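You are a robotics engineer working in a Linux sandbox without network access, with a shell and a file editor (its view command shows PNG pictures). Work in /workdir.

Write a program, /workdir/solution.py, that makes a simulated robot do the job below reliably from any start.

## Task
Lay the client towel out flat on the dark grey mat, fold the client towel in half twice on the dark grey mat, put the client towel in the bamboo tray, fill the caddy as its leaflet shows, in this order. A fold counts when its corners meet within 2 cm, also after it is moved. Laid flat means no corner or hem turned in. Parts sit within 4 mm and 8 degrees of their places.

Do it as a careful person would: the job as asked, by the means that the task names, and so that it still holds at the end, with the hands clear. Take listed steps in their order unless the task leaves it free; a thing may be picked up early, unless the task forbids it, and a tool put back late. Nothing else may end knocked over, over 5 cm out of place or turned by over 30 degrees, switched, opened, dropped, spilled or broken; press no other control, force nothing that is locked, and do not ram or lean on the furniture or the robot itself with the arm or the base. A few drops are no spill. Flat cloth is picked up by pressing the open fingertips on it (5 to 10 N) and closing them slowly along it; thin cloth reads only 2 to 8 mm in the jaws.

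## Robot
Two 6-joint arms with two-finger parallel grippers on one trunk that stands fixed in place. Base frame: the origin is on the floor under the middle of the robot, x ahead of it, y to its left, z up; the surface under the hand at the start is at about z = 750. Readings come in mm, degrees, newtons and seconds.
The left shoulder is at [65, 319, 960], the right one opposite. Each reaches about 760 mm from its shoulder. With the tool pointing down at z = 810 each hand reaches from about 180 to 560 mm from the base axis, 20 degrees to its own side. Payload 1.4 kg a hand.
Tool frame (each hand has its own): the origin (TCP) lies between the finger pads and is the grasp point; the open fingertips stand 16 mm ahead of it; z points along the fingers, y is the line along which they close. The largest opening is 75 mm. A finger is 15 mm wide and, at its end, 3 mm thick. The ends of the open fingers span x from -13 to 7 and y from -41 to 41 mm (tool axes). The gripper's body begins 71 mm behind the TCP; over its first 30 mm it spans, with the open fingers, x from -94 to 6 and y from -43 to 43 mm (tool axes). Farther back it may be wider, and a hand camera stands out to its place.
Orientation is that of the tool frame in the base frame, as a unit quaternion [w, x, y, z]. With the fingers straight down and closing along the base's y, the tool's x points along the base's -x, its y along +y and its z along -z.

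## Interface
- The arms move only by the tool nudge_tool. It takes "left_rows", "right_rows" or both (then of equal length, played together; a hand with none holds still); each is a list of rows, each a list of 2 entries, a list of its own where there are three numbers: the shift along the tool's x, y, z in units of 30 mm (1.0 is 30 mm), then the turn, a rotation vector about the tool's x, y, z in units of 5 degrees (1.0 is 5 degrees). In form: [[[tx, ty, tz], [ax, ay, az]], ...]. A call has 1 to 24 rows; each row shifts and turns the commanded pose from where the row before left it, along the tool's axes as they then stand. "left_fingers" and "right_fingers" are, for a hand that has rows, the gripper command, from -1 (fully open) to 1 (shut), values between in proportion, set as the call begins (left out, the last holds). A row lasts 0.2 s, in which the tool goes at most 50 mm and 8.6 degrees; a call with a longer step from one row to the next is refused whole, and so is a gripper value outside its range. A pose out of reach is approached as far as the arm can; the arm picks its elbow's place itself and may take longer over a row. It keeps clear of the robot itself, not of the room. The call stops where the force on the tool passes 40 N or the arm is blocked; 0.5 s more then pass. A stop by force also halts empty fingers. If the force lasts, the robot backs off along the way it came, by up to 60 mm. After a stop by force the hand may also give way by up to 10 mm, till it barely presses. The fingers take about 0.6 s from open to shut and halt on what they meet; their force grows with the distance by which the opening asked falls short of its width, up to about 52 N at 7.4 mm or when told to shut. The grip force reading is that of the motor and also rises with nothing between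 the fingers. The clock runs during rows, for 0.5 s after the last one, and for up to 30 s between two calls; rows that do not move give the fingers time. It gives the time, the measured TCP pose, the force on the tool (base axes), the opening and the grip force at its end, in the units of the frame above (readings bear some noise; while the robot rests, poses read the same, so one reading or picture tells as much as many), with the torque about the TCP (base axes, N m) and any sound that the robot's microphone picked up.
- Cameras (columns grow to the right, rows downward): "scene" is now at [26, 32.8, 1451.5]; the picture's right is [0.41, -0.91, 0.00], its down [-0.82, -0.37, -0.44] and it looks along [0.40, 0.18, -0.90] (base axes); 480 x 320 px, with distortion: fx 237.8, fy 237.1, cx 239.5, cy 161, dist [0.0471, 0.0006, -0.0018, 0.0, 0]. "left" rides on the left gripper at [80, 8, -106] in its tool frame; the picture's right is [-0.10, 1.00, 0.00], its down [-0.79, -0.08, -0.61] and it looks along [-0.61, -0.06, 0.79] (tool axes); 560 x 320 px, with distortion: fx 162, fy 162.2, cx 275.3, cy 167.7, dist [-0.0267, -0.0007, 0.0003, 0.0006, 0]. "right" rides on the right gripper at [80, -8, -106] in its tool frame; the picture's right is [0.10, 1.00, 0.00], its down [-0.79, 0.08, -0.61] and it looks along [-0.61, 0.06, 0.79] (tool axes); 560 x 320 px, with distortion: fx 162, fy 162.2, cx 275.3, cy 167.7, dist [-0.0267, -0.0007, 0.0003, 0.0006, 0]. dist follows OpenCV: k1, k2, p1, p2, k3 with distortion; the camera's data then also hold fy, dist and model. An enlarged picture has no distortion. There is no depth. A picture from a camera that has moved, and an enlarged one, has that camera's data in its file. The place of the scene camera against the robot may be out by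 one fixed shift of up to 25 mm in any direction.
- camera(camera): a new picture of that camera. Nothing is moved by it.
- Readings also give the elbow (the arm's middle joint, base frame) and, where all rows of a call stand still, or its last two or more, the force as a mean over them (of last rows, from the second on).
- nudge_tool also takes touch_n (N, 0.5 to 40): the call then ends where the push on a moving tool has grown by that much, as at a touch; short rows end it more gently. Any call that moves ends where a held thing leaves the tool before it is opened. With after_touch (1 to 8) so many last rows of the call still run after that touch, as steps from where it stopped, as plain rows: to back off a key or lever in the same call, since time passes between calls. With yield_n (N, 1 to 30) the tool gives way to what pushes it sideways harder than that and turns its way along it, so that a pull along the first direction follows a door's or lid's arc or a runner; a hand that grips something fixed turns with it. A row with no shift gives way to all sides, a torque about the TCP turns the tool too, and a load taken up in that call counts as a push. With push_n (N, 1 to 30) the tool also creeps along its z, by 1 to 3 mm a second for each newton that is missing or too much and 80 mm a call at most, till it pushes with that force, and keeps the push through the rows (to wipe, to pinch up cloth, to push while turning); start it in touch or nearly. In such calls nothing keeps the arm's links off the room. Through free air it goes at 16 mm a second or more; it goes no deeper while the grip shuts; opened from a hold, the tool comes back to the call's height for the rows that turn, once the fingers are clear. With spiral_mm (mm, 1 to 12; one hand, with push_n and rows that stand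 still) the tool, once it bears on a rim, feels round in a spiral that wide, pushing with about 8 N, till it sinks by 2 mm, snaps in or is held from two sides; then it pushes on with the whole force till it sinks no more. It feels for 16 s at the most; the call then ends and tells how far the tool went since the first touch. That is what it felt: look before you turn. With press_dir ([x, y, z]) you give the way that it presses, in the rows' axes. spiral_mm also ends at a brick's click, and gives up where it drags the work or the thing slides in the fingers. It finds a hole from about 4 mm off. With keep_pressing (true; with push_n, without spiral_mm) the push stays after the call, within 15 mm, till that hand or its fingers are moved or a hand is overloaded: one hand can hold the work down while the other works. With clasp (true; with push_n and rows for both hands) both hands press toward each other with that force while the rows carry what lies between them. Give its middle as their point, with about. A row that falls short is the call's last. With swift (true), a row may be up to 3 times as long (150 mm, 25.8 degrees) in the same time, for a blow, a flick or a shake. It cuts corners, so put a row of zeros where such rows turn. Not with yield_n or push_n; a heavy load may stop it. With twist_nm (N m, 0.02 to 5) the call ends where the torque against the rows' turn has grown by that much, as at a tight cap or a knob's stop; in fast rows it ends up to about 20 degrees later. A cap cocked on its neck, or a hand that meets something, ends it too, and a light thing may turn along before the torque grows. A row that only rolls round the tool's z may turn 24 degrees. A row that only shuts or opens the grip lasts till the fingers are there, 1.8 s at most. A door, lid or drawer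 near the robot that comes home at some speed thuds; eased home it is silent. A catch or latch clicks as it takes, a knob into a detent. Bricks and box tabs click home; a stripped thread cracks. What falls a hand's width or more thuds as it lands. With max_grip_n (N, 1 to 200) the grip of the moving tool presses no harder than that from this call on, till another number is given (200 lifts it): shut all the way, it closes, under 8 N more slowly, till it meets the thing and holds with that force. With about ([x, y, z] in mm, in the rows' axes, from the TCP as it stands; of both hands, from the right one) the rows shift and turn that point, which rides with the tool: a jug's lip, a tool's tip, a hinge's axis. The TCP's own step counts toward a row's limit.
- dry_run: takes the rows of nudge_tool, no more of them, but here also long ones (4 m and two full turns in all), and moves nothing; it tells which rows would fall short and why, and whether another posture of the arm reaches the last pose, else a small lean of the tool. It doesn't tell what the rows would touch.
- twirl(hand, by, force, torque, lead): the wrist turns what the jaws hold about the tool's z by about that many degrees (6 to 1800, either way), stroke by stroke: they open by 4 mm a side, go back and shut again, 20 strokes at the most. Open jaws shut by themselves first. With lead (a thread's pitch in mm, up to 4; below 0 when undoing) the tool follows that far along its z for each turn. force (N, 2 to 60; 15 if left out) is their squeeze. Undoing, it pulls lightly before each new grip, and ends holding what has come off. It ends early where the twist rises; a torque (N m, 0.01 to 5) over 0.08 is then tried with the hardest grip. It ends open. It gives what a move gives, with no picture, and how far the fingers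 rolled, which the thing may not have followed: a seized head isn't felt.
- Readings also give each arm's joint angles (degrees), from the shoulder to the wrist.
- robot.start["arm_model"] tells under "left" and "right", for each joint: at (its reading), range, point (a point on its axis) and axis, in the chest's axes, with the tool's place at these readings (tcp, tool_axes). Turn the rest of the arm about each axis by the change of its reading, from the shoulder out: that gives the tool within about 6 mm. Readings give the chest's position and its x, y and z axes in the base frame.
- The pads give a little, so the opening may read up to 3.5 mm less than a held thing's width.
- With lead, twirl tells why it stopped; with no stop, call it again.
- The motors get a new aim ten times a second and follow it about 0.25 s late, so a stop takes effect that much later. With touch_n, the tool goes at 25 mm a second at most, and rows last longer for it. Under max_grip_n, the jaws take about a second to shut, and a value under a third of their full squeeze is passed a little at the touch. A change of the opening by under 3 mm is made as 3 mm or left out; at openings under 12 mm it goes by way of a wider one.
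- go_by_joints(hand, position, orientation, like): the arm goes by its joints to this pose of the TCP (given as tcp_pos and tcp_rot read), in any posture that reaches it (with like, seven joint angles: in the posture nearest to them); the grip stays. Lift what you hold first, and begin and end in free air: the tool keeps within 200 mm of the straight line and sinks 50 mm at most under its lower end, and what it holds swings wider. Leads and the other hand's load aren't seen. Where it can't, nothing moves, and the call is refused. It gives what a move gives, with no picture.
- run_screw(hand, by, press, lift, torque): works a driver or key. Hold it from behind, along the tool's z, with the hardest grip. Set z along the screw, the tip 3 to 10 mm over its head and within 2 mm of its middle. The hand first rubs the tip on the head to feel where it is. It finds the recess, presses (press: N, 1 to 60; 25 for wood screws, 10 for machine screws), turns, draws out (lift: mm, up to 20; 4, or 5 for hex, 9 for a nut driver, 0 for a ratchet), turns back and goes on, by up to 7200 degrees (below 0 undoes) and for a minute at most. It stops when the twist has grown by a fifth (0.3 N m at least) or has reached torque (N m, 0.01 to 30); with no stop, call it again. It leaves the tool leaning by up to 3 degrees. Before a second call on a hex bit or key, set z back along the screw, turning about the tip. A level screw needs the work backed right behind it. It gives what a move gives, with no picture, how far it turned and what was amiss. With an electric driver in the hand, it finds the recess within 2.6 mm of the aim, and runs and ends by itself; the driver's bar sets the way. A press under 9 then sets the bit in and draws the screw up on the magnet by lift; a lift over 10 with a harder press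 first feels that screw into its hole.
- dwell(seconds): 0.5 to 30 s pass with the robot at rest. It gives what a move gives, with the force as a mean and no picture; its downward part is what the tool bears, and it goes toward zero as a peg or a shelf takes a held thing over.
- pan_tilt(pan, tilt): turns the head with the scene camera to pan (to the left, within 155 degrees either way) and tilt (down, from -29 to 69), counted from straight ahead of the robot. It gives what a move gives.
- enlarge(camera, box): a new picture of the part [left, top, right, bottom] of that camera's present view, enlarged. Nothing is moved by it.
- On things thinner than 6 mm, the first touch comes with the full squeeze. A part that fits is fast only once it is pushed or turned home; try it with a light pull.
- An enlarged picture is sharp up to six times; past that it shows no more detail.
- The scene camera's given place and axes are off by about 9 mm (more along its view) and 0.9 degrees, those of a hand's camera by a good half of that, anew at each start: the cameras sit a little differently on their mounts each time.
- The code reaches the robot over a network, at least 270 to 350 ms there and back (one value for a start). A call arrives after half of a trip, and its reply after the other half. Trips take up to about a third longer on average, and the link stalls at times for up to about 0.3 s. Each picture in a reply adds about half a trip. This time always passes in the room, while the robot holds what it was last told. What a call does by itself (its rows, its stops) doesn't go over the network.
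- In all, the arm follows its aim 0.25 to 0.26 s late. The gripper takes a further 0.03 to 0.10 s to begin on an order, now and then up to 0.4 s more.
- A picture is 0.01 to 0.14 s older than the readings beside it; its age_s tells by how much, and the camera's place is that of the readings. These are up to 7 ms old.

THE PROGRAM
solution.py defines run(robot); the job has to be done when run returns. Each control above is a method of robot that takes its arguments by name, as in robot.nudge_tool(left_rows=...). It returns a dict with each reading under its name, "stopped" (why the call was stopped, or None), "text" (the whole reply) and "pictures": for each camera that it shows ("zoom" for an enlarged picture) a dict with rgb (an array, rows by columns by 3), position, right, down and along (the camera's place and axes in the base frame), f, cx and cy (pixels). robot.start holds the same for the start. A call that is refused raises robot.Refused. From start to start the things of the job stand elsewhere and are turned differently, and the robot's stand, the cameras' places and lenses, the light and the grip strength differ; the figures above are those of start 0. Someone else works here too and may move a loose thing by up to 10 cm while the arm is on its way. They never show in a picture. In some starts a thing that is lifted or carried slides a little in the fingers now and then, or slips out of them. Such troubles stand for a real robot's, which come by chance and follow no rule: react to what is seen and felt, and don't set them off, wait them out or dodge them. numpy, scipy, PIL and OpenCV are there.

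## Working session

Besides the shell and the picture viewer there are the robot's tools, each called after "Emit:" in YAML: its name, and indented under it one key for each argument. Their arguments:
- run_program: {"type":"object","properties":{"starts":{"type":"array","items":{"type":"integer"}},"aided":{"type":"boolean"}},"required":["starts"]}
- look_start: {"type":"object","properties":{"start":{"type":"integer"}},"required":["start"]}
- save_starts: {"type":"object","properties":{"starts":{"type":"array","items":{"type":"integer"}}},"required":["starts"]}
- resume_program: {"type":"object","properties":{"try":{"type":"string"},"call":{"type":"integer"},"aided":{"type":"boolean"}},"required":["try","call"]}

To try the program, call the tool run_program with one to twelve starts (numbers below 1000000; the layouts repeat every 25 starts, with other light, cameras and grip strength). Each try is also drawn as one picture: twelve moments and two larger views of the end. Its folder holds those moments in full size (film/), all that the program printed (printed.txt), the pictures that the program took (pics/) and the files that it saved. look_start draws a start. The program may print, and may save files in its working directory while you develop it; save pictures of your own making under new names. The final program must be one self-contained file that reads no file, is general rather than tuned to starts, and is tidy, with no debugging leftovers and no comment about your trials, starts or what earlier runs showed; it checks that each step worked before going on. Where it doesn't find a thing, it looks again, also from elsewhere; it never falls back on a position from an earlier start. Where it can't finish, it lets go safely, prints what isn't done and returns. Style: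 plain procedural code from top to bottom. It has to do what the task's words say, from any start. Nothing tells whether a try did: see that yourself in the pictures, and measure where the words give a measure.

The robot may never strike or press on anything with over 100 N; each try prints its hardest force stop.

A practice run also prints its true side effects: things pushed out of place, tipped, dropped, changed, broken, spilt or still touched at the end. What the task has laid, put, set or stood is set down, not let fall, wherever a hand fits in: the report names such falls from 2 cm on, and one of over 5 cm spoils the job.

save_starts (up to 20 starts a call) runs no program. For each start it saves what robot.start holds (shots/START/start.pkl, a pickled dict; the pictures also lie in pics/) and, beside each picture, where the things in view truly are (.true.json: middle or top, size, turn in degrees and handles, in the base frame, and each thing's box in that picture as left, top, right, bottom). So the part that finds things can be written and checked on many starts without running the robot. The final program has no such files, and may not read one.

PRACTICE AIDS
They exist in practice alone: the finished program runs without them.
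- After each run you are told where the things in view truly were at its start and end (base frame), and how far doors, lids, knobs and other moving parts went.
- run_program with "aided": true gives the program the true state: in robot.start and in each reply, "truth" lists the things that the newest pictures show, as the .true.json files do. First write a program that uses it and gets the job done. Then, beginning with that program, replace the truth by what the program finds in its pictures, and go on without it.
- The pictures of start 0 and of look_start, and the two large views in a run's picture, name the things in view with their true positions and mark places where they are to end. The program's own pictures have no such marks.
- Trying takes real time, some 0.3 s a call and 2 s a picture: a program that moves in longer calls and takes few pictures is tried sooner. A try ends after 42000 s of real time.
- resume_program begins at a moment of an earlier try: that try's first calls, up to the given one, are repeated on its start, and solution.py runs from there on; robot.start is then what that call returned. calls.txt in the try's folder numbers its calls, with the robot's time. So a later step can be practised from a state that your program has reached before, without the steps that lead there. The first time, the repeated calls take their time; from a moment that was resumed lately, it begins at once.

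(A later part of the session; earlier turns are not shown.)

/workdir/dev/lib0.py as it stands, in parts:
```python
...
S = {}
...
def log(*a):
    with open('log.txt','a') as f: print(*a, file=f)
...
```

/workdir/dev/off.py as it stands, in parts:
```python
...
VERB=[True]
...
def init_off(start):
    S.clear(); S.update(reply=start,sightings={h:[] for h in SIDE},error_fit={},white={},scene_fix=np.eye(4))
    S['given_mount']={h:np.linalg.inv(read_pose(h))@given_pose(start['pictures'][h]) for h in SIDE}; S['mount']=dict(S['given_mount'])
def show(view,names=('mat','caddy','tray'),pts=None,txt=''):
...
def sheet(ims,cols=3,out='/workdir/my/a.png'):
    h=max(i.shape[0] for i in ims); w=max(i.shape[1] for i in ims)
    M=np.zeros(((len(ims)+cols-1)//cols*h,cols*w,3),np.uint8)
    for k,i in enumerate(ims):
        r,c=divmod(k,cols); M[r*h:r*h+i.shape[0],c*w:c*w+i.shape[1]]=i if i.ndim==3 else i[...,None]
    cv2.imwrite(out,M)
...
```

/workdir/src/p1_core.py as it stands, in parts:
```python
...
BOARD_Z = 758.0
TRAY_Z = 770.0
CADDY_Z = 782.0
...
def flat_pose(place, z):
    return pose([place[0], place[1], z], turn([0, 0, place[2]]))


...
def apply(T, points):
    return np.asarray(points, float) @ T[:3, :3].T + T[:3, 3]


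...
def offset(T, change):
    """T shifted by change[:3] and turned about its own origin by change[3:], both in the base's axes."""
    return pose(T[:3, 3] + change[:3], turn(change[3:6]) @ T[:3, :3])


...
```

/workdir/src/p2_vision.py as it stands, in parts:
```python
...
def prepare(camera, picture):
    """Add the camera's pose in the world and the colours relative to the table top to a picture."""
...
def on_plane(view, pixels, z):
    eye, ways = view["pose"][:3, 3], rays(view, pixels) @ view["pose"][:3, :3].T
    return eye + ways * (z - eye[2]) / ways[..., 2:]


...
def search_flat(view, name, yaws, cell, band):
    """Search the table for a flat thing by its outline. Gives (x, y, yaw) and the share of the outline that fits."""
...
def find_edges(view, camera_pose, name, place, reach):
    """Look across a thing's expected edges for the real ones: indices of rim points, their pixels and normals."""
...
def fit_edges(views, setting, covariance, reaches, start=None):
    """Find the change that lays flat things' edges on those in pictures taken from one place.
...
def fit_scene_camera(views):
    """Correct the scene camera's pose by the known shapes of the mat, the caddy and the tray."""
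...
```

View /workdir/start0/pics/000_scene.png

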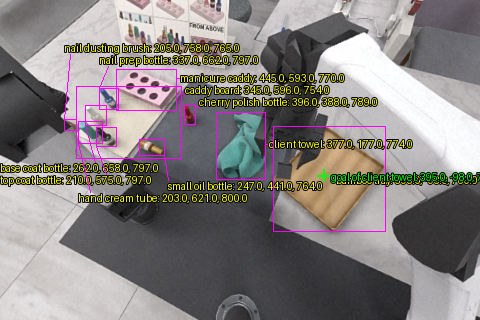

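```bash
cd /workdir && cat dev/e4.py; ls runs/008_start14 runs/008_start14/pics runs/008_start14/film; python3 -c "
import pickle
L=pickle.load(open('runs/008_start14/log.pkl','rb'))
for e in L:
    print(e['tag'],e['cam'],[t for t in (e.get('truth') or []) if 'towel' in t['name']])
"; cat dev/mont.py
```

```text
def tw(tag):
    t=thing('client towel'); log(tag,'OWN',np.array(t['own_corners']).astype(int).tolist(),t['lies_open'])
def run(robot):
    begin(robot); t0=time.time()
    S['truth']=robot.start['truth']; t=thing('client towel'); C=np.array(t['own_corners'][2]); d=np.array(t['centre'])-C; d[2]=0; d/=np.linalg.norm(d)
    h='left'
    jump('right',pose([330,-60,950],tool(70,70)))
    robot.pan_tilt(pan=30,tilt=55)
    yaw=np.degrees(np.arctan2(-d[1],-d[0])); G=C+d*25
    move({h:[pose([300,400,980],tool(0)),pose([G[0],G[1],900],tool(yaw))]}); rep('over',h); snap('left')
    move({h:pose([G[0],G[1],800],tool(yaw))},fingers=-0.2); rep('over',h); snap('left')
    move({h:pose([G[0],G[1],750],tool(yaw))},step=4,touch_n=6); rep('touch',h); snap('left')
    log(time.time()-t0)
    move({h:S['cmd'][h]},hold=8,fingers=1,push_n=6); rep('shut',h); snap('left'); tw('')
    move({h:pose([G[0],G[1],860],tool(yaw))},step=15); rep('lift',h); snap('left'); tw('')
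    jump(h,pose([G[0],G[1],865],tool(yaw)))
    move({h:[pose([400,260,1000],tool(0,20)),pose([400,260,1220],tool(0,60))]},step=20,hold=4); rep('lift',h); snap('left'); tw('')
    snap('scene'); tw(''); snap('right')
    log(time.time()-t0)
    move({h:[pose([400,100,1220],tool(0,60))]},step=20,hold=4); rep('lift',h)
    move({h:[pose([400,100,1170],tool(0,50)),pose([400,280,960],tool(0,20)),pose([400,440,790],tool(0,0))]},step=20,hold=4); rep('lay',h)
    move({h:S['cmd'][h]},hold=3,fingers=-1)
    move({h:[pose([400,440,900],tool(0,0)),pose([250,600,980],tool(0,0))]})
    p=snap('scene'); tw(''); zoom('scene',p,[380,250,750],200)
    dump()
    log(time.time()-t0)
runs/008_start14:
calls.txt
film
film.png
log.pkl
log.txt
pics
printed.txt
solution.py

runs/008_start14/film:
00_0s.png
01_7s.png
02_13s.png
03_13s.png
04_19s.png
05_27s.png
06_27s.png
07_37s.png
08_43s.png
09_43s.png
10_46s.png
11_47s.png

runs/008_start14/pics:
000_left.json
000_left.png
000_right.json
000_right.png
000_scene.json
000_scene.png
005_left.json
005_left.png
007_left.json
007_left.png
010_left.json
010_left.png
012_left.json
012_left.png
015_left.json
015_left.png
019_left.json
019_left.png
020_scene.json
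020_scene.png
021_right.json
021_right.png
029_scene.json
029_scene.png
030_zoom.json
030_zoom.png
 left [{'name': 'client towel', 'centre': [292.0, 234.0, 778.0], 'corners': [[186.0, 161.0, 755.0], [402.0, 325.0, 753.0], [354.0, 341.0, 766.0], [184.0, 220.0, 760.0]], 'top_z': 843.0, 'own_corners': [[223.0, 158.0, 753.0], [306.0, 264.0, 753.0], [402.0, 325.0, 753.0], [206.0, 173.0, 775.0]], 'lies_open': 0.18}]
 left [{'name': 'client towel', 'centre': [292.0, 234.0, 778.0], 'corners': [[186.0, 161.0, 755.0], [402.0, 325.0, 753.0], [354.0, 341.0, 765.0], [184.0, 220.0, 760.0]], 'top_z': 843.0, 'own_corners': [[223.0, 158.0, 753.0], [306.0, 264.0, 753.0], [402.0, 325.0, 753.0], [206.0, 173.0, 775.0]], 'lies_open': 0.18}]
 left [{'name': 'client towel', 'centre': [292.0, 235.0, 777.0], 'corners': [[186.0, 161.0, 755.0], [399.0, 318.0, 756.0], [401.0, 335.0, 753.0], [184.0, 220.0, 760.0]], 'top_z': 840.0, 'own_corners': [[223.0, 158.0, 753.0], [306.0, 264.0, 753.0], [401.0, 335.0, 753.0], [206.0, 173.0, 775.0]], 'lies_open': 0.18}]
 left [{'name': 'client towel', 'centre': [291.0, 234.0, 777.0], 'corners': [[186.0, 161.0, 755.0], [390.0, 257.0, 761.0], [404.0, 334.0, 753.0], [184.0, 220.0, 759.0]], 'top_z': 840.0, 'own_corners': [[223.0, 158.0, 753.0], [306.0, 263.0, 753.0], [404.0, 334.0, 753.0], [205.0, 174.0, 774.0]], 'lies_open': 0.17}]
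 left [{'name': 'client towel', 'centre': [291.0, 235.0, 786.0], 'corners': [[186.0, 161.0, 755.0], [412.0, 333.0, 835.0], [412.0, 333.0, 835.0], [184.0, 220.0, 759.0]], 'top_z': 878.0, 'own_corners': [[223.0, 158.0, 753.0], [306.0, 264.0, 753.0], [412.0, 333.0, 835.0], [206.0, 173.0, 774.0]], 'lies_open': 0.17}]
 left [{'name': 'client towel', 'centre': [382.0, 258.0, 989.0], 'corners': [[384.0, 187.0, 849.0], [457.0, 296.0, 903.0], [352.0, 324.0, 831.0], [321.0, 240.0, 780.0]], 'top_z': 1239.0, 'own_corners': [[331.0, 265.0, 757.0], [442.0, 296.0, 951.0], [428.0, 263.0, 1239.0], [457.0, 296.0, 903.0]], 'lies_open': 0.12}]
 scene [{'name': 'client towel', 'centre': [384.0, 256.0, 988.0], 'corners': [[409.0, 201.0, 862.0], [462.0, 284.0, 902.0], [362.0, 318.0, 819.0], [320.0, 252.0, 780.0]], 'top_z': 1239.0, 'own_corners': [[333.0, 274.0, 756.0], [445.0, 288.0, 950.0], [428.0, 263.0, 1239.0], [462.0, 284.0, 902.0]], 'lies_open': 0.12}]
 right [{'name': 'client towel', 'centre': [380.0, 257.0, 989.0], 'corners': [[382.0, 191.0, 848.0], [457.0, 296.0, 903.0], [351.0, 320.0, 831.0], [312.0, 239.0, 782.0]], 'top_z': 1239.0, 'own_corners': [[321.0, 263.0, 757.0], [441.0, 297.0, 951.0], [428.0, 263.0, 1239.0], [457.0, 296.0, 903.0]], 'lies_open': 0.12}]
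 scene [{'name': 'client towel', 'centre': [361.0, 248.0, 762.0], 'corners': [[326.0, 64.0, 776.0], [424.0, 478.0, 754.0], [408.0, 476.0, 755.0], [272.0, 148.0, 770.0]], 'top_z': 782.0, 'own_corners': [[373.0, 84.0, 773.0], [432.0, 246.0, 753.0], [424.0, 478.0, 754.0], [405.0, 207.0, 753.0]], 'lies_open': 0.47}]
 scenez [{'name': 'client towel', 'centre': [361.0, 248.0, 762.0], 'corners': [[326.0, 64.0, 776.0], [424.0, 478.0, 754.0], [408.0, 476.0, 755.0], [272.0, 148.0, 770.0]], 'top_z': 782.0, 'own_corners': [[373.0, 84.0, 773.0], [432.0, 246.0, 753.0], [424.0, 478.0, 754.0], [405.0, 207.0, 753.0]], 'lies_open': 0.47}]
import sys,cv2,numpy as np,glob
out=sys.argv[1]; cols=int(sys.argv[2]); fs=sys.argv[3:]
ims=[cv2.imread(f) for f in fs]
h=max(i.shape[0] for i in ims); w=max(i.shape[1] for i in ims)
rows=(len(ims)+cols-1)//cols
M=np.zeros((rows*h,cols*w,3),np.uint8)
for k,(i,f) in enumerate(zip(ims,fs)):
    r,c=divmod(k,cols); M[r*h:r*h+i.shape[0],c*w:c*w+i.shape[1]]=i
    cv2.putText(M,f.replace('runs/','').replace('/pics','').replace('.png','')[-28:],(c*w+3,r*h+12),0,0.42,(0,0,255),1)
cv2.imwrite(out,M)
```

```bash
cd /workdir && P=runs/008_start14/pics; python3 dev/mont.py my/a.png 3 $P/005_left.png $P/012_left.png $P/015_left.png $P/020_scene.png $P/021_right.png $P/030_zoom.png; python3 - <<'E'
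import json,glob
for s in range(25):
    f=glob.glob(f'shots/{s}/**/*scene*.true.json',recursive=True) or glob.glob(f'shots/{s}/*.true.json')
    d=json.load(open(f[0]))
    d=d if isinstance(d,list) else d.get('things',d)
    for t in d:
        if t['name']=='client towel': print(s,[[int(x) for x in c] for c in t['own_corners']],t['lies_open'], {k:v for k,v in t.items() if k not in('name','own_corners','lies_open','corners','box','centre')})
        if s==0 and 'goal' in t['name']: print(t)
E
```

```text
0 [[275, 150, 753], [400, 201, 753], [509, 234, 753], [272, 138, 753]] 0.22 {'top_z': 840.0}
1 [[244, 164, 753], [350, 249, 753], [447, 294, 753], [231, 186, 778]] 0.19 {'top_z': 850.0}
2 [[217, 144, 753], [319, 231, 753], [426, 284, 753], [197, 161, 789]] 0.18 {'top_z': 845.0}
3 [[274, 199, 753], [409, 216, 753], [523, 185, 757], [282, 225, 776]] 0.18 {'top_z': 847.0}
4 [[242, 159, 753], [334, 259, 753], [432, 321, 753], [229, 172, 777]] 0.18 {'top_z': 846.0}
5 [[181, 144, 753], [311, 174, 753], [417, 168, 753], [174, 161, 792]] 0.18 {'top_z': 853.0}
6 [[265, 123, 753], [366, 211, 753], [467, 256, 753], [254, 138, 772]] 0.18 {'top_z': 843.0}
7 [[186, 153, 753], [329, 190, 753], [443, 201, 753], [196, 166, 789]] 0.19 {'top_z': 847.0}
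8 [[227, 134, 753], [308, 243, 753], [414, 310, 753], [214, 134, 781]] 0.2 {'top_z': 843.0}
9 [[223, 94, 753], [318, 191, 753], [424, 236, 753], [208, 112, 773]] 0.18 {'top_z': 845.0}
10 [[229, 120, 753], [328, 210, 753], [427, 261, 753], [213, 136, 775]] 0.17 {'top_z': 839.0}
11 [[235, 224, 753], [353, 299, 753], [475, 340, 753], [238, 235, 786]] 0.25 {'top_z': 816.0}
12 [[267, 137, 753], [385, 210, 753], [495, 238, 753], [261, 160, 783]] 0.18 {'top_z': 849.0}
13 [[227, 159, 753], [357, 186, 753], [467, 171, 753], [226, 172, 792]] 0.18 {'top_z': 849.0}
14 [[223, 158, 753], [306, 264, 753], [402, 325, 753], [206, 173, 775]] 0.18 {'top_z': 843.0}
15 [[240, 147, 753], [326, 251, 753], [430, 317, 753], [229, 158, 783]] 0.19 {'top_z': 845.0}
16 [[286, 103, 753], [385, 152, 753], [509, 235, 753], [283, 111, 766]] 0.19 {'top_z': 849.0}
17 [[224, 110, 753], [354, 141, 753], [470, 123, 753], [219, 128, 789]] 0.19 {'top_z': 848.0}
18 [[200, 86, 753], [307, 163, 753], [435, 183, 753], [191, 101, 775]] 0.18 {'top_z': 840.0}
19 [[218, 129, 753], [320, 218, 753], [421, 263, 753], [203, 151, 786]] 0.18 {'top_z': 848.0}
20 [[292, 121, 753], [401, 203, 753], [511, 242, 753], [286, 131, 779]] 0.19 {'top_z': 847.0}
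21 [[228, 109, 753], [348, 151, 753], [470, 159, 753], [217, 133, 787]] 0.17 {'top_z': 842.0}
22 [[248, 168, 753], [351, 255, 753], [456, 310, 753], [235, 191, 777]] 0.18 {'top_z': 842.0}
23 [[267, 140, 753], [380, 215, 753], [505, 236, 753], [258, 163, 779]] 0.2 {'top_z': 849.0}
24 [[212, 141, 753], [344, 170, 753], [458, 152, 753], [212, 168, 776]] 0.18 {'top_z': 845.0}
```

View /workdir/my/a.png

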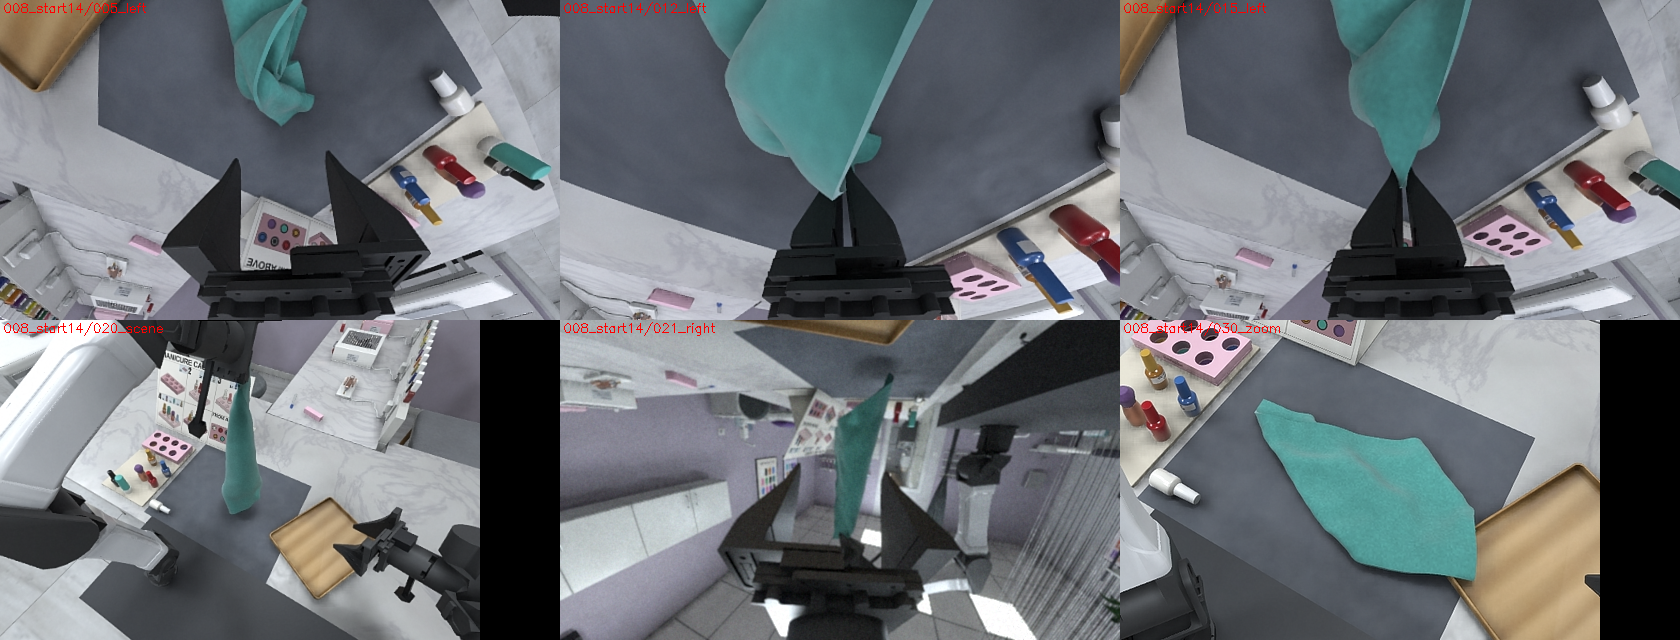

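```bash
cd /workdir && cat > dev/t2.py <<'E'
exec(open('/workdir/dev/off.py').read())
IM=[];VERB[0]=False
for st in (8,9,10,13,17,19):
    L=pickle.load(open(f'runs/009_start{st}/log.pkl','rb'))[1:]
    init_off(pickle.load(open(f'shots/{st}/start.pkl','rb')))
    v=prepare('scene',L[0]['pic'])
    S['mat'],a=search_flat(v,'mat',np.arange(-10,11,1.),3,8); S['tray'],b=search_flat(v,'tray',np.arange(-90,90,3.),3,6); S['caddy'],c=search_flat(v,'caddy',np.arange(-180,180,4.),2.5,5)
    V=[prepare('scene',L[i]['pic']) for i in (1,2,3)]
    fit_scene_camera(V)
    tr={t['name']:t for e in L for t in e['truth']}
    G=flat_pose(tr['dark grey mat']['top'][:2]+[0],0)@np.linalg.inv(flat_pose(S['mat'],0))
    P0=G@V[0]['pose']; S['mat']=np.array(tr['dark grey mat']['top'][:2]+[0.]); S['caddy']=np.r_[tr['manicure caddy']['centre'][:2],tr['manicure caddy']['yaw']]; S['tray']=np.r_[tr['bamboo tray']['centre'][:2],tr['bamboo tray']['yaw']]
    ch,_,c=fit_edges(V,lambda ch:(offset(P0,ch),{'mat':S['mat'],'caddy':S['caddy']}),np.diag([20,20,20,1,1,1.5])**2,(6,4,3))
    for v in V: v['pose']=offset(P0,ch)
    f,px,ac=find_edges(V[2],V[2]['pose'],'tray',S['tray'],8)
    P=apply(np.linalg.inv(flat_pose(S['tray'],770)),on_plane(V[2],px,770)); N=RIMS['tray'][1][f]
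    eye=apply(np.linalg.inv(flat_pose(S['tray'],770)),V[2]['pose'][:3,3])
    print(st,ch,eye,[(n[:2].tolist(),np.median(P[(N==n).all(1)]@n).round(1)) for n in np.unique(N,axis=0)])
    IM.append(show(V[2]))
    if st in (8,19): IM+=[np.ascontiguousarray([e for e in L if e['cam']=='right'][0]['pic']['rgb'][...,::-1])]
print(tr['bamboo tray'])
sheet([IM[0],IM[1],IM[-2],IM[-1]],2)
E
python3 dev/t2.py
```

```text
Traceback (most recent call last):
  File "/workdir/dev/t2.py", line 16, in <module>
    P=apply(np.linalg.inv(flat_pose(S['tray'],770)),on_plane(V[2],px,770)); N=RIMS['tray'][1][f]
                                                    ~~~~~~~~^^^^^^^^^^^^^
  File "/workdir/src/p2_vision.py", line 65, in on_plane
    eye, ways = view["pose"][:3, 3], rays(view, pixels) @ view["pose"][:3, :3].T
                                     ~~~~^^^^^^^^^^^^^^
  File "/workdir/src/p2_vision.py", line 60, in rays
    flat = cv2.undistortPoints(np.asarray(pixels, float).reshape(-1, 1, 2), K, dist)
cv2.error: OpenCV(4.12.0) /io/opencv/modules/calib3d/src/undistort.dispatch.cpp:347: error: (-215:Assertion failed) CV_IS_MAT(_src) && CV_IS_MAT(_dst) && (_src->rows == 1 || _src->cols == 1) && (_dst->rows == 1 || _dst->cols == 1) && _src->cols + _src->rows - 1 == _dst->rows + _dst->cols - 1 && (CV_MAT_TYPE(_src->type) == CV_32FC2 || CV_MAT_TYPE(_src->type) == CV_64FC2) && (CV_MAT_TYPE(_dst->type) == CV_32FC2 || CV_MAT_TYPE(_dst->type) == CV_64FC2) in function 'cvUndistortPointsInternal'
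```

View /workdir/my/a.png

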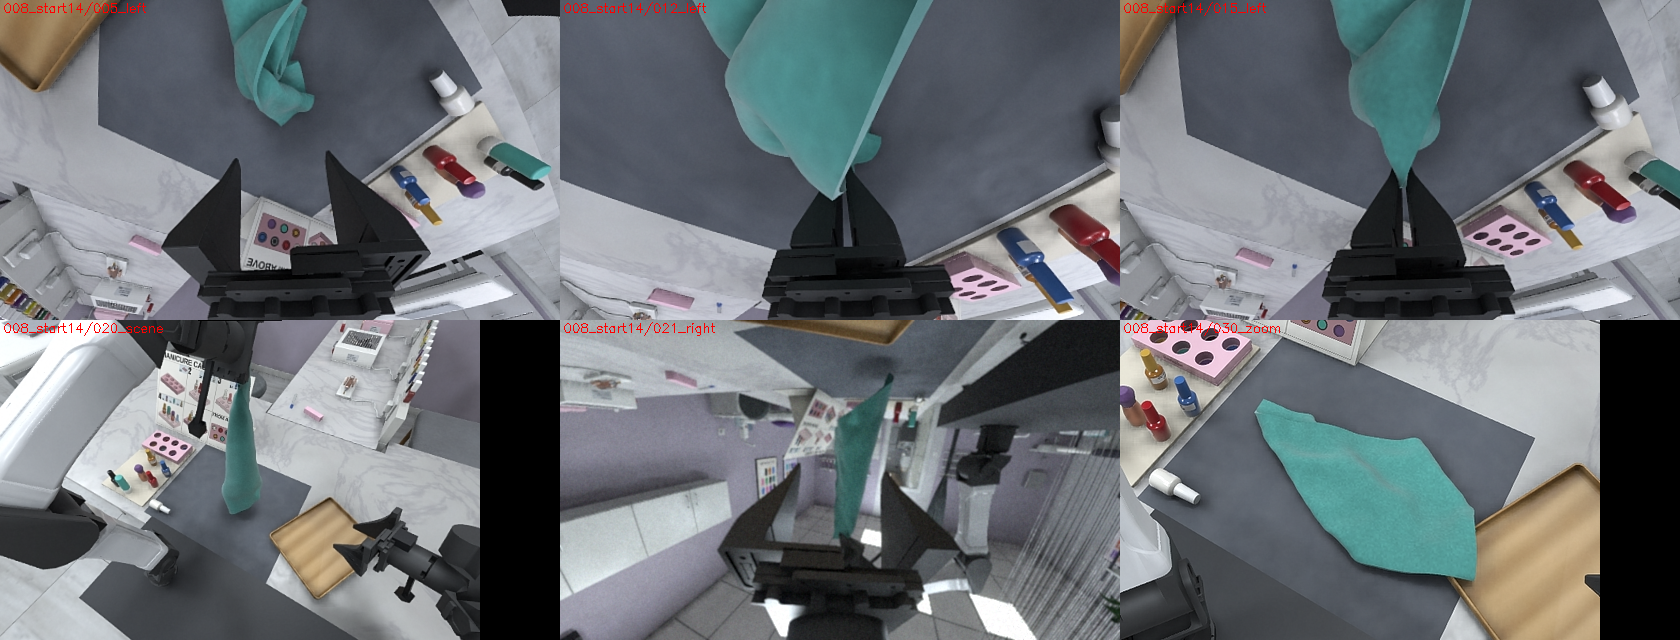

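```bash
cd /workdir && sed -i "s/    f,px,ac=find_edges/    print(tr['bamboo tray'],tr['dark grey mat'],ch,c)\n    f,px,ac=find_edges/" dev/t2.py && python3 dev/t2.py 2>&1 | head -3; python3 dev/t1.py 8 | head -5
```

```text
{'name': 'bamboo tray', 'centre': [394.0, 2.0, 760.0], 'size': [220.0, 270.0, 20.0], 'yaw': -70.0, 'tilt': 0, 'foot_top_z': [750.0, 770.0]} {'name': 'dark grey mat', 'top': [380.0, 250.0, 750.0], 'size': [470.0, 390.0], 'yaw': -90.0} [ 2.1 -1.3 -0.9  0.1  0.1  0.1] {'mat': 150, 'caddy': 461}
Traceback (most recent call last):
  File "/workdir/dev/t2.py", line 17, in <module>
===== 8
[384. 251.   1.] [399.  -7.  21.] [495. 630. 104.] [41.3 83.1 68.4]
scene [ 15.7   6.6 -15.6   0.4   0.5  -0.1   0.1  -4.   -0.5  -1.9  10.1  -0.4] {'mat': 150, 'caddy': 468, 'tray': 65}
caddy err [-0.4 -0.   0. ] -0.5 tray [-5.2 -0.1  0. ]
locate left [0. 0. 0. 0. 0. 0.] [ 7.3 -2.3  6.6 -2.8  3.4  2.9] [ 0.2 -4.3  3.6 -2.7  1.5  2.7] {'mat': 57, 'tray': 3, 'caddy': 200} 1
```

```bash
cd /workdir && sed -i "/print(tr\['bamboo tray'\],tr/d; s/tr\['bamboo tray'\]\['yaw'\]\]/tr['bamboo tray']['yaw']+90*(tr['bamboo tray']['size'][0]<250)]/" dev/t2.py && python3 dev/t2.py
```

```text
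8 [ 2.1 -1.3 -0.9  0.1  0.1  0.1] [-310.8  173.9  676.5] [([-0.0, -1.0], np.float64(108.0)), ([1.0, 0.0], np.float64(130.2))]
9 [ 4.1 -2.1  1.4  0.1  0.3  0.1] [-317.5  140.8  684.6] [([-0.0, -1.0], np.float64(109.3)), ([1.0, 0.0], np.float64(132.3))]
10 [-0.8 -0.2 -1.1  0.1 -0.  -0.1] [-391.6  -21.8  693.4] [([-0.0, -1.0], np.float64(110.7)), ([0.0, 1.0], np.float64(108.6)), ([1.0, 0.0], np.float64(129.4))]
13 [-0.1  1.9  1.  -0.1  0.  -0.1] [-296.7  170.9  685.1] [([-0.0, -1.0], np.float64(108.8)), ([1.0, 0.0], np.float64(130.8))]
17 [-1.   0.3  0.4  0.  -0.  -0.1] [-253.2  244.4  686.1] [([-0.0, -1.0], np.float64(105.2)), ([1.0, 0.0], np.float64(130.4))]
19 [-1.4  2.4  0.7 -0.  -0.  -0.2] [-269.6  122.1  685.1] [([-0.0, -1.0], np.float64(108.8)), ([1.0, 0.0], np.float64(129.5))]
{'name': 'bamboo tray', 'centre': [317.0, -33.0, 760.0], 'size': [220.0, 270.0, 20.0], 'yaw': -87.0, 'tilt': 0, 'foot_top_z': [750.0, 770.0]}
```

View /workdir/my/a.png

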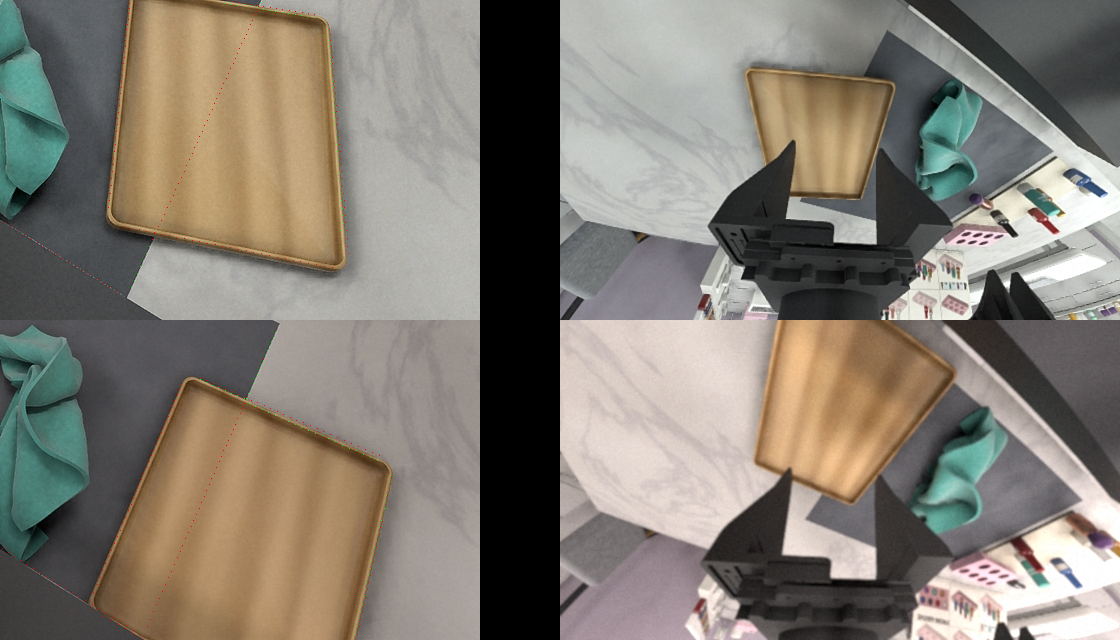

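```bash
cd /workdir && sed -i 's/^TRAY_Z = 770.0/TRAY_Z = 763.5  # where its rounded rim shows as an edge/' src/p1_core.py && python3 dev/t1.py 19 8 10 17 | grep -v "^\[" | sed 's/locate //; s/{.mat.: //; s/.tray.: //; s/.caddy.: //; s/}/ |/' | sed -E 's/\] \[[^]]*\] \[/] [/'
```

```text
===== 19
scene [ 5.9 -8.4 -8.6  0.9  0.2  0.2  2.6  2.2  1.3 -1.4  5.5  0.9] 126, 495, 56 |
caddy err [-0.9 -0.6  0. ] 0.3 tray [-0.4 -1.5  0. ]
left [0. 0. 0. 0. 0. 0.] [-15.1 -22.9   0.3  -1.4  -2.5   0.8] 52, 0, 237 | 3
left [-17.8 -24.1  -0.3  -2.4  -1.1   0.8] [ 7.1 -4.6  0.8  0.5 -0.5 -0.1] 71, 53, 220 | 1
left [-11.8 -27.2   0.7  -1.9  -1.3   0.7] [ 1.4 -0.   0.9 -0.  -0.1  0.3] 75, 27, 2 | 1
left [ -9.4 -27.9   4.6  -2.1  -1.1   0.9] [ 2.2  1.3 -1.4 -0.   0.6  0.2] 93, 8, 0 | 2
left [ -9.1 -22.9   3.9  -1.8  -1.1   0.7] [ 0.1 -1.7 -1.3  0.3  0.5 -0.2] 80, 21, 111 | 3
right [0. 0. 0. 0. 0. 0.] [  7.  -34.7   2.6  -3.3  -2.4   3.3] 80, 57, 21 | 5
right [  7.9 -33.4   2.   -3.2  -3.    2.9] [-6.   0.1 -1.2  0.5 -0.4  0.1] 87, 74, 15 | 2
right [  2.8 -30.3   0.9  -2.5  -3.5   2.1] [-3.8 -1.3 -4.  -1.4 -0.3 -0.1] 70, 37, 43 | 8
right [ -1.7 -28.2  -1.   -3.8  -2.6   1.4] [-2.4  1.5 -4.7 -0.2 -0.3 -0.4] 87, 0, 45 | 8
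===== 8
scene [ 15.6   6.6 -15.7   0.4   0.5  -0.1   0.1  -4.   -0.5   0.1   9.1  -0.4] 150, 468, 61 |
caddy err [-0.4 -0.   0. ] -0.5 tray [-0.3 -1.2  0. ]
left [0. 0. 0. 0. 0. 0.] [ 0.8 -6.   1.7 -2.3  1.3  3.1] 56, 3, 203 | 1
left [ 0.5 -4.   3.1 -1.1  2.2  3. ] [ 1.4  3.6 -2.2  1.2 -0.2  0. ] 94, 45, 206 | 2
left [0.2 2.8 0.7 0.2 2.1 3. ] [-1.  -1.4  1.5  0.  -0.1  0.2] 72, 8, 0 | 1
left [6.9 5.  1.2 0.7 1.8 3.1] [ 0.3 -0.  -0.3  0.2  0.3  0.2] 77, 27, 0 | 0
left [ 3.5  4.9  1.8 -0.1  2.1  3.2] [-1.6 -0.9 -3.2  0.1 -0.1 -0. ] 65, 30, 183 | 3
right [0. 0. 0. 0. 0. 0.] [ 5.3  5.2  5.8  1.8 -0.4 -0.1] 92, 50, 50 | 0
right [ 4.2  5.7  7.3  1.9 -0.1 -0. ] [-5.1 -2.3 -6.6  0.4  0.1 -0. ] 81, 44, 3 | 5
right [0.4 3.2 4.4 1.7 0.1 0.3] [-0.4 -2.3 -3.   0.3 -0.1  0.1] 67, 16, 9 | 2
right [ 0.9  2.7  3.2  2.1 -0.3  0.7] [-5.1 -0.4 -0.9  0.  -0.7  0.1] 83, 24, 32 | 5
===== 10
scene [-6.1  7.1 -4.5 -0.2 -0.3 -0.4 -0.2 -3.5 -1.6 -2.6  1.3  0.2] 123, 499, 103 |
caddy err [-0.6 -0.6  0. ] 0.4 tray [0.  0.5 0. ]
left [0. 0. 0. 0. 0. 0.] [ 8.3 17.1  2.2 -0.2 -3.1 -3.5] 53, 0, 243 | 3
left [ 5.7 11.7  2.2 -1.8 -2.6 -3.3] [ 0.9  0.6 -2.4  0.4  0.3 -0.5] 63, 57, 202 | 1
left [ 8.6  9.2  0.6 -1.5 -2.  -3.8] [ 0.6  0.   1.2 -0.2 -0.5  0.1] 66, 0, 17 | 1
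left [ 1.3  8.2  3.8 -2.  -1.7 -3.7] [-0.3  2.5 -0.9 -0.2  0.1 -0. ] 88, 14, 2 | 0
left [ 5.8 10.7  5.3 -1.1 -2.  -3.8] [-3.  -0.9 -1.3  0.4 -0.1 -0.4] 75, 25, 0 | 4
right [0. 0. 0. 0. 0. 0.] [ 2.6 15.7  5.6  0.7  1.  -1.7] 105, 65, 138 | 1
right [ 3.  15.1  5.4  0.6  1.1 -1.6] [-1.2 -1.7 -7.3  0.2  0.   0. ] 76, 68, 67 | 6
right [ 1.8 11.  -0.1  0.1  1.6 -1.1] [-0.3 -0.5 -0.9  0.4 -0.9  0.1] 83, 1, 48 | 2
right [ 2.9  9.8 -0.6  0.8  0.7 -0.6] [-2.7 -0.8 -0.7 -0.  -0.2 -0. ] 97, 0, 89 | 1
===== 17
scene [-9.   1.6 -7.4  0.2 -0.6 -0.5  2.5 -0.8 -2.6 -4.4  1.9 -2.9] 142, 498, 57 |
caddy err [-0.7 -0.4  0. ] 0.4 tray [1.1 0.7 0. ]
left [0. 0. 0. 0. 0. 0.] [-13.9 -19.    1.3  -1.6  -0.5   3.6] 49, 0, 242 | 3
left [-12.7 -18.7   1.2  -1.4   0.6   3.5] [-9.5  3.7 -1.7  1.  -0.5 -0. ] 94, 67, 216 | 2
left [-24.3 -12.4   0.5  -0.5   0.3   3.5] [ 0.8 -0.7  0.8 -0.4  0.1  0.3] 105, 0, 16 | 1
left [-19.1 -10.2   1.8   0.1   0.5   3.6] [ 0.1 -0.8 -0.3 -0.1  0.4  0.1] 104, 12, 14 | 0
left [-20.7 -13.2   2.4  -1.4   0.4   3.5] [-2.4 -2.7 -1.2  0.   0.1 -0.3] 76, 0, 114 | 3
right [0. 0. 0. 0. 0. 0.] [ -9.8  -4.8 -30.5  -1.   -0.7  -1.7] 73, 58, 186 | 2
right [ -8.1  -4.4 -31.3  -0.7  -0.7  -1.8] [ 5.5 -2.2 -1.8 -0.4  0.1  0.3] 60, 55, 132 | 3
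right [ -4.2  -7.  -33.   -0.9  -0.2  -1.6] [-2.8  0.5 -4.5 -0.   1.4  0.6] 68, 2, 7 | 7
right [ -5.5  -7.2 -36.9  -0.6   0.5  -0.9] [ 2.9 -0.3  8.5  0.4 -1.   0.5] 62, 0, 56 | 24
```

```bash
cd /workdir && cut -c1-520 runs/008_start14/log.txt | head -14; cut -c1-100 runs/008_start14/calls.txt | head -20
```

```text
6.6 over left at [379.8 308.9 902.3] err [-2.9 -0.2  2.3] [-0.6  0.3 -1.9] F [-4.5 -0.5 -0.5] w 75.0 0.0 
8.7 over left at [376.3 307.4 804.5] err [-6.4 -1.7  4.5] [-0.4  1.2 -0.4] F [-0.2  0.9  2.1] w 45.0 0.0 
STOP stopped in row 11 (left hand): the force on the tool changed by as much as was asked; the commanded pose now l
12.6 touch left at [379.9 308.3 770.7] err [0. 0. 0.] [0. 0. 0.] F [ 3.3 -0.4  3.3] w 45.0 0.1 
19.809598445892334
16.6 shut left at [377.8 309.7 769.4] err [-2.1  1.4 -1.3] [0.2 0.4 0.1] F [1.5 1.9 7.1] w 3.0 50.8 
 OWN [[223, 158, 753], [306, 263, 753], [404, 334, 753], [205, 174, 774]] 0.17
19.2 lift left at [386.1 309.8 853.3] err [ 3.4  0.7 -6.7] [ 0.1 -1.   0.2] F [-0.5 -0.1 -1.3] w 2.8 51.5 
 OWN [[223, 158, 753], [306, 264, 753], [412, 333, 835], [206, 173, 774]] 0.17
26.5 lift left at [ 397.1  259.2 1214.9] err [-2.9 -0.8 -5.1] [-0.4  1.5  0.3] F [-0.5  1.7 -3.1] w 2.8 51.1 
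 OWN [[331, 265, 757], [442, 296, 951], [428, 263, 1239], [457, 296, 903]] 0.12
 OWN [[333, 274, 756], [445, 288, 950], [428, 263, 1239], [462, 284, 902]] 0.12
74.1174430847168
31.6 lift left at [ 399.2   97.9 1220.7] err [-0.8 -2.1  0.7] [-0.1  0.3 -0.2] F [-2.1  3.4 -4.7] w 2.8 51.2 
1 1.9 s go_by_joints
2 3.4 s pan_tilt
3 6.6 s nudge_tool
4 7.0 s camera
5 8.7 s nudge_tool
6 9.2 s camera
7 12.6 s nudge_tool
8 12.9 s camera
9 16.6 s nudge_tool
10 17.0 s camera
11 19.2 s nudge_tool
12 19.6 s camera
13 20.8 s go_by_joints
14 26.5 s nudge_tool
15 26.9 s camera
16 27.5 s camera
17 28.0 s camera
18 31.6 s nudge_tool
19 37.3 s nudge_tool
20 40.1 s nudge_tool
```

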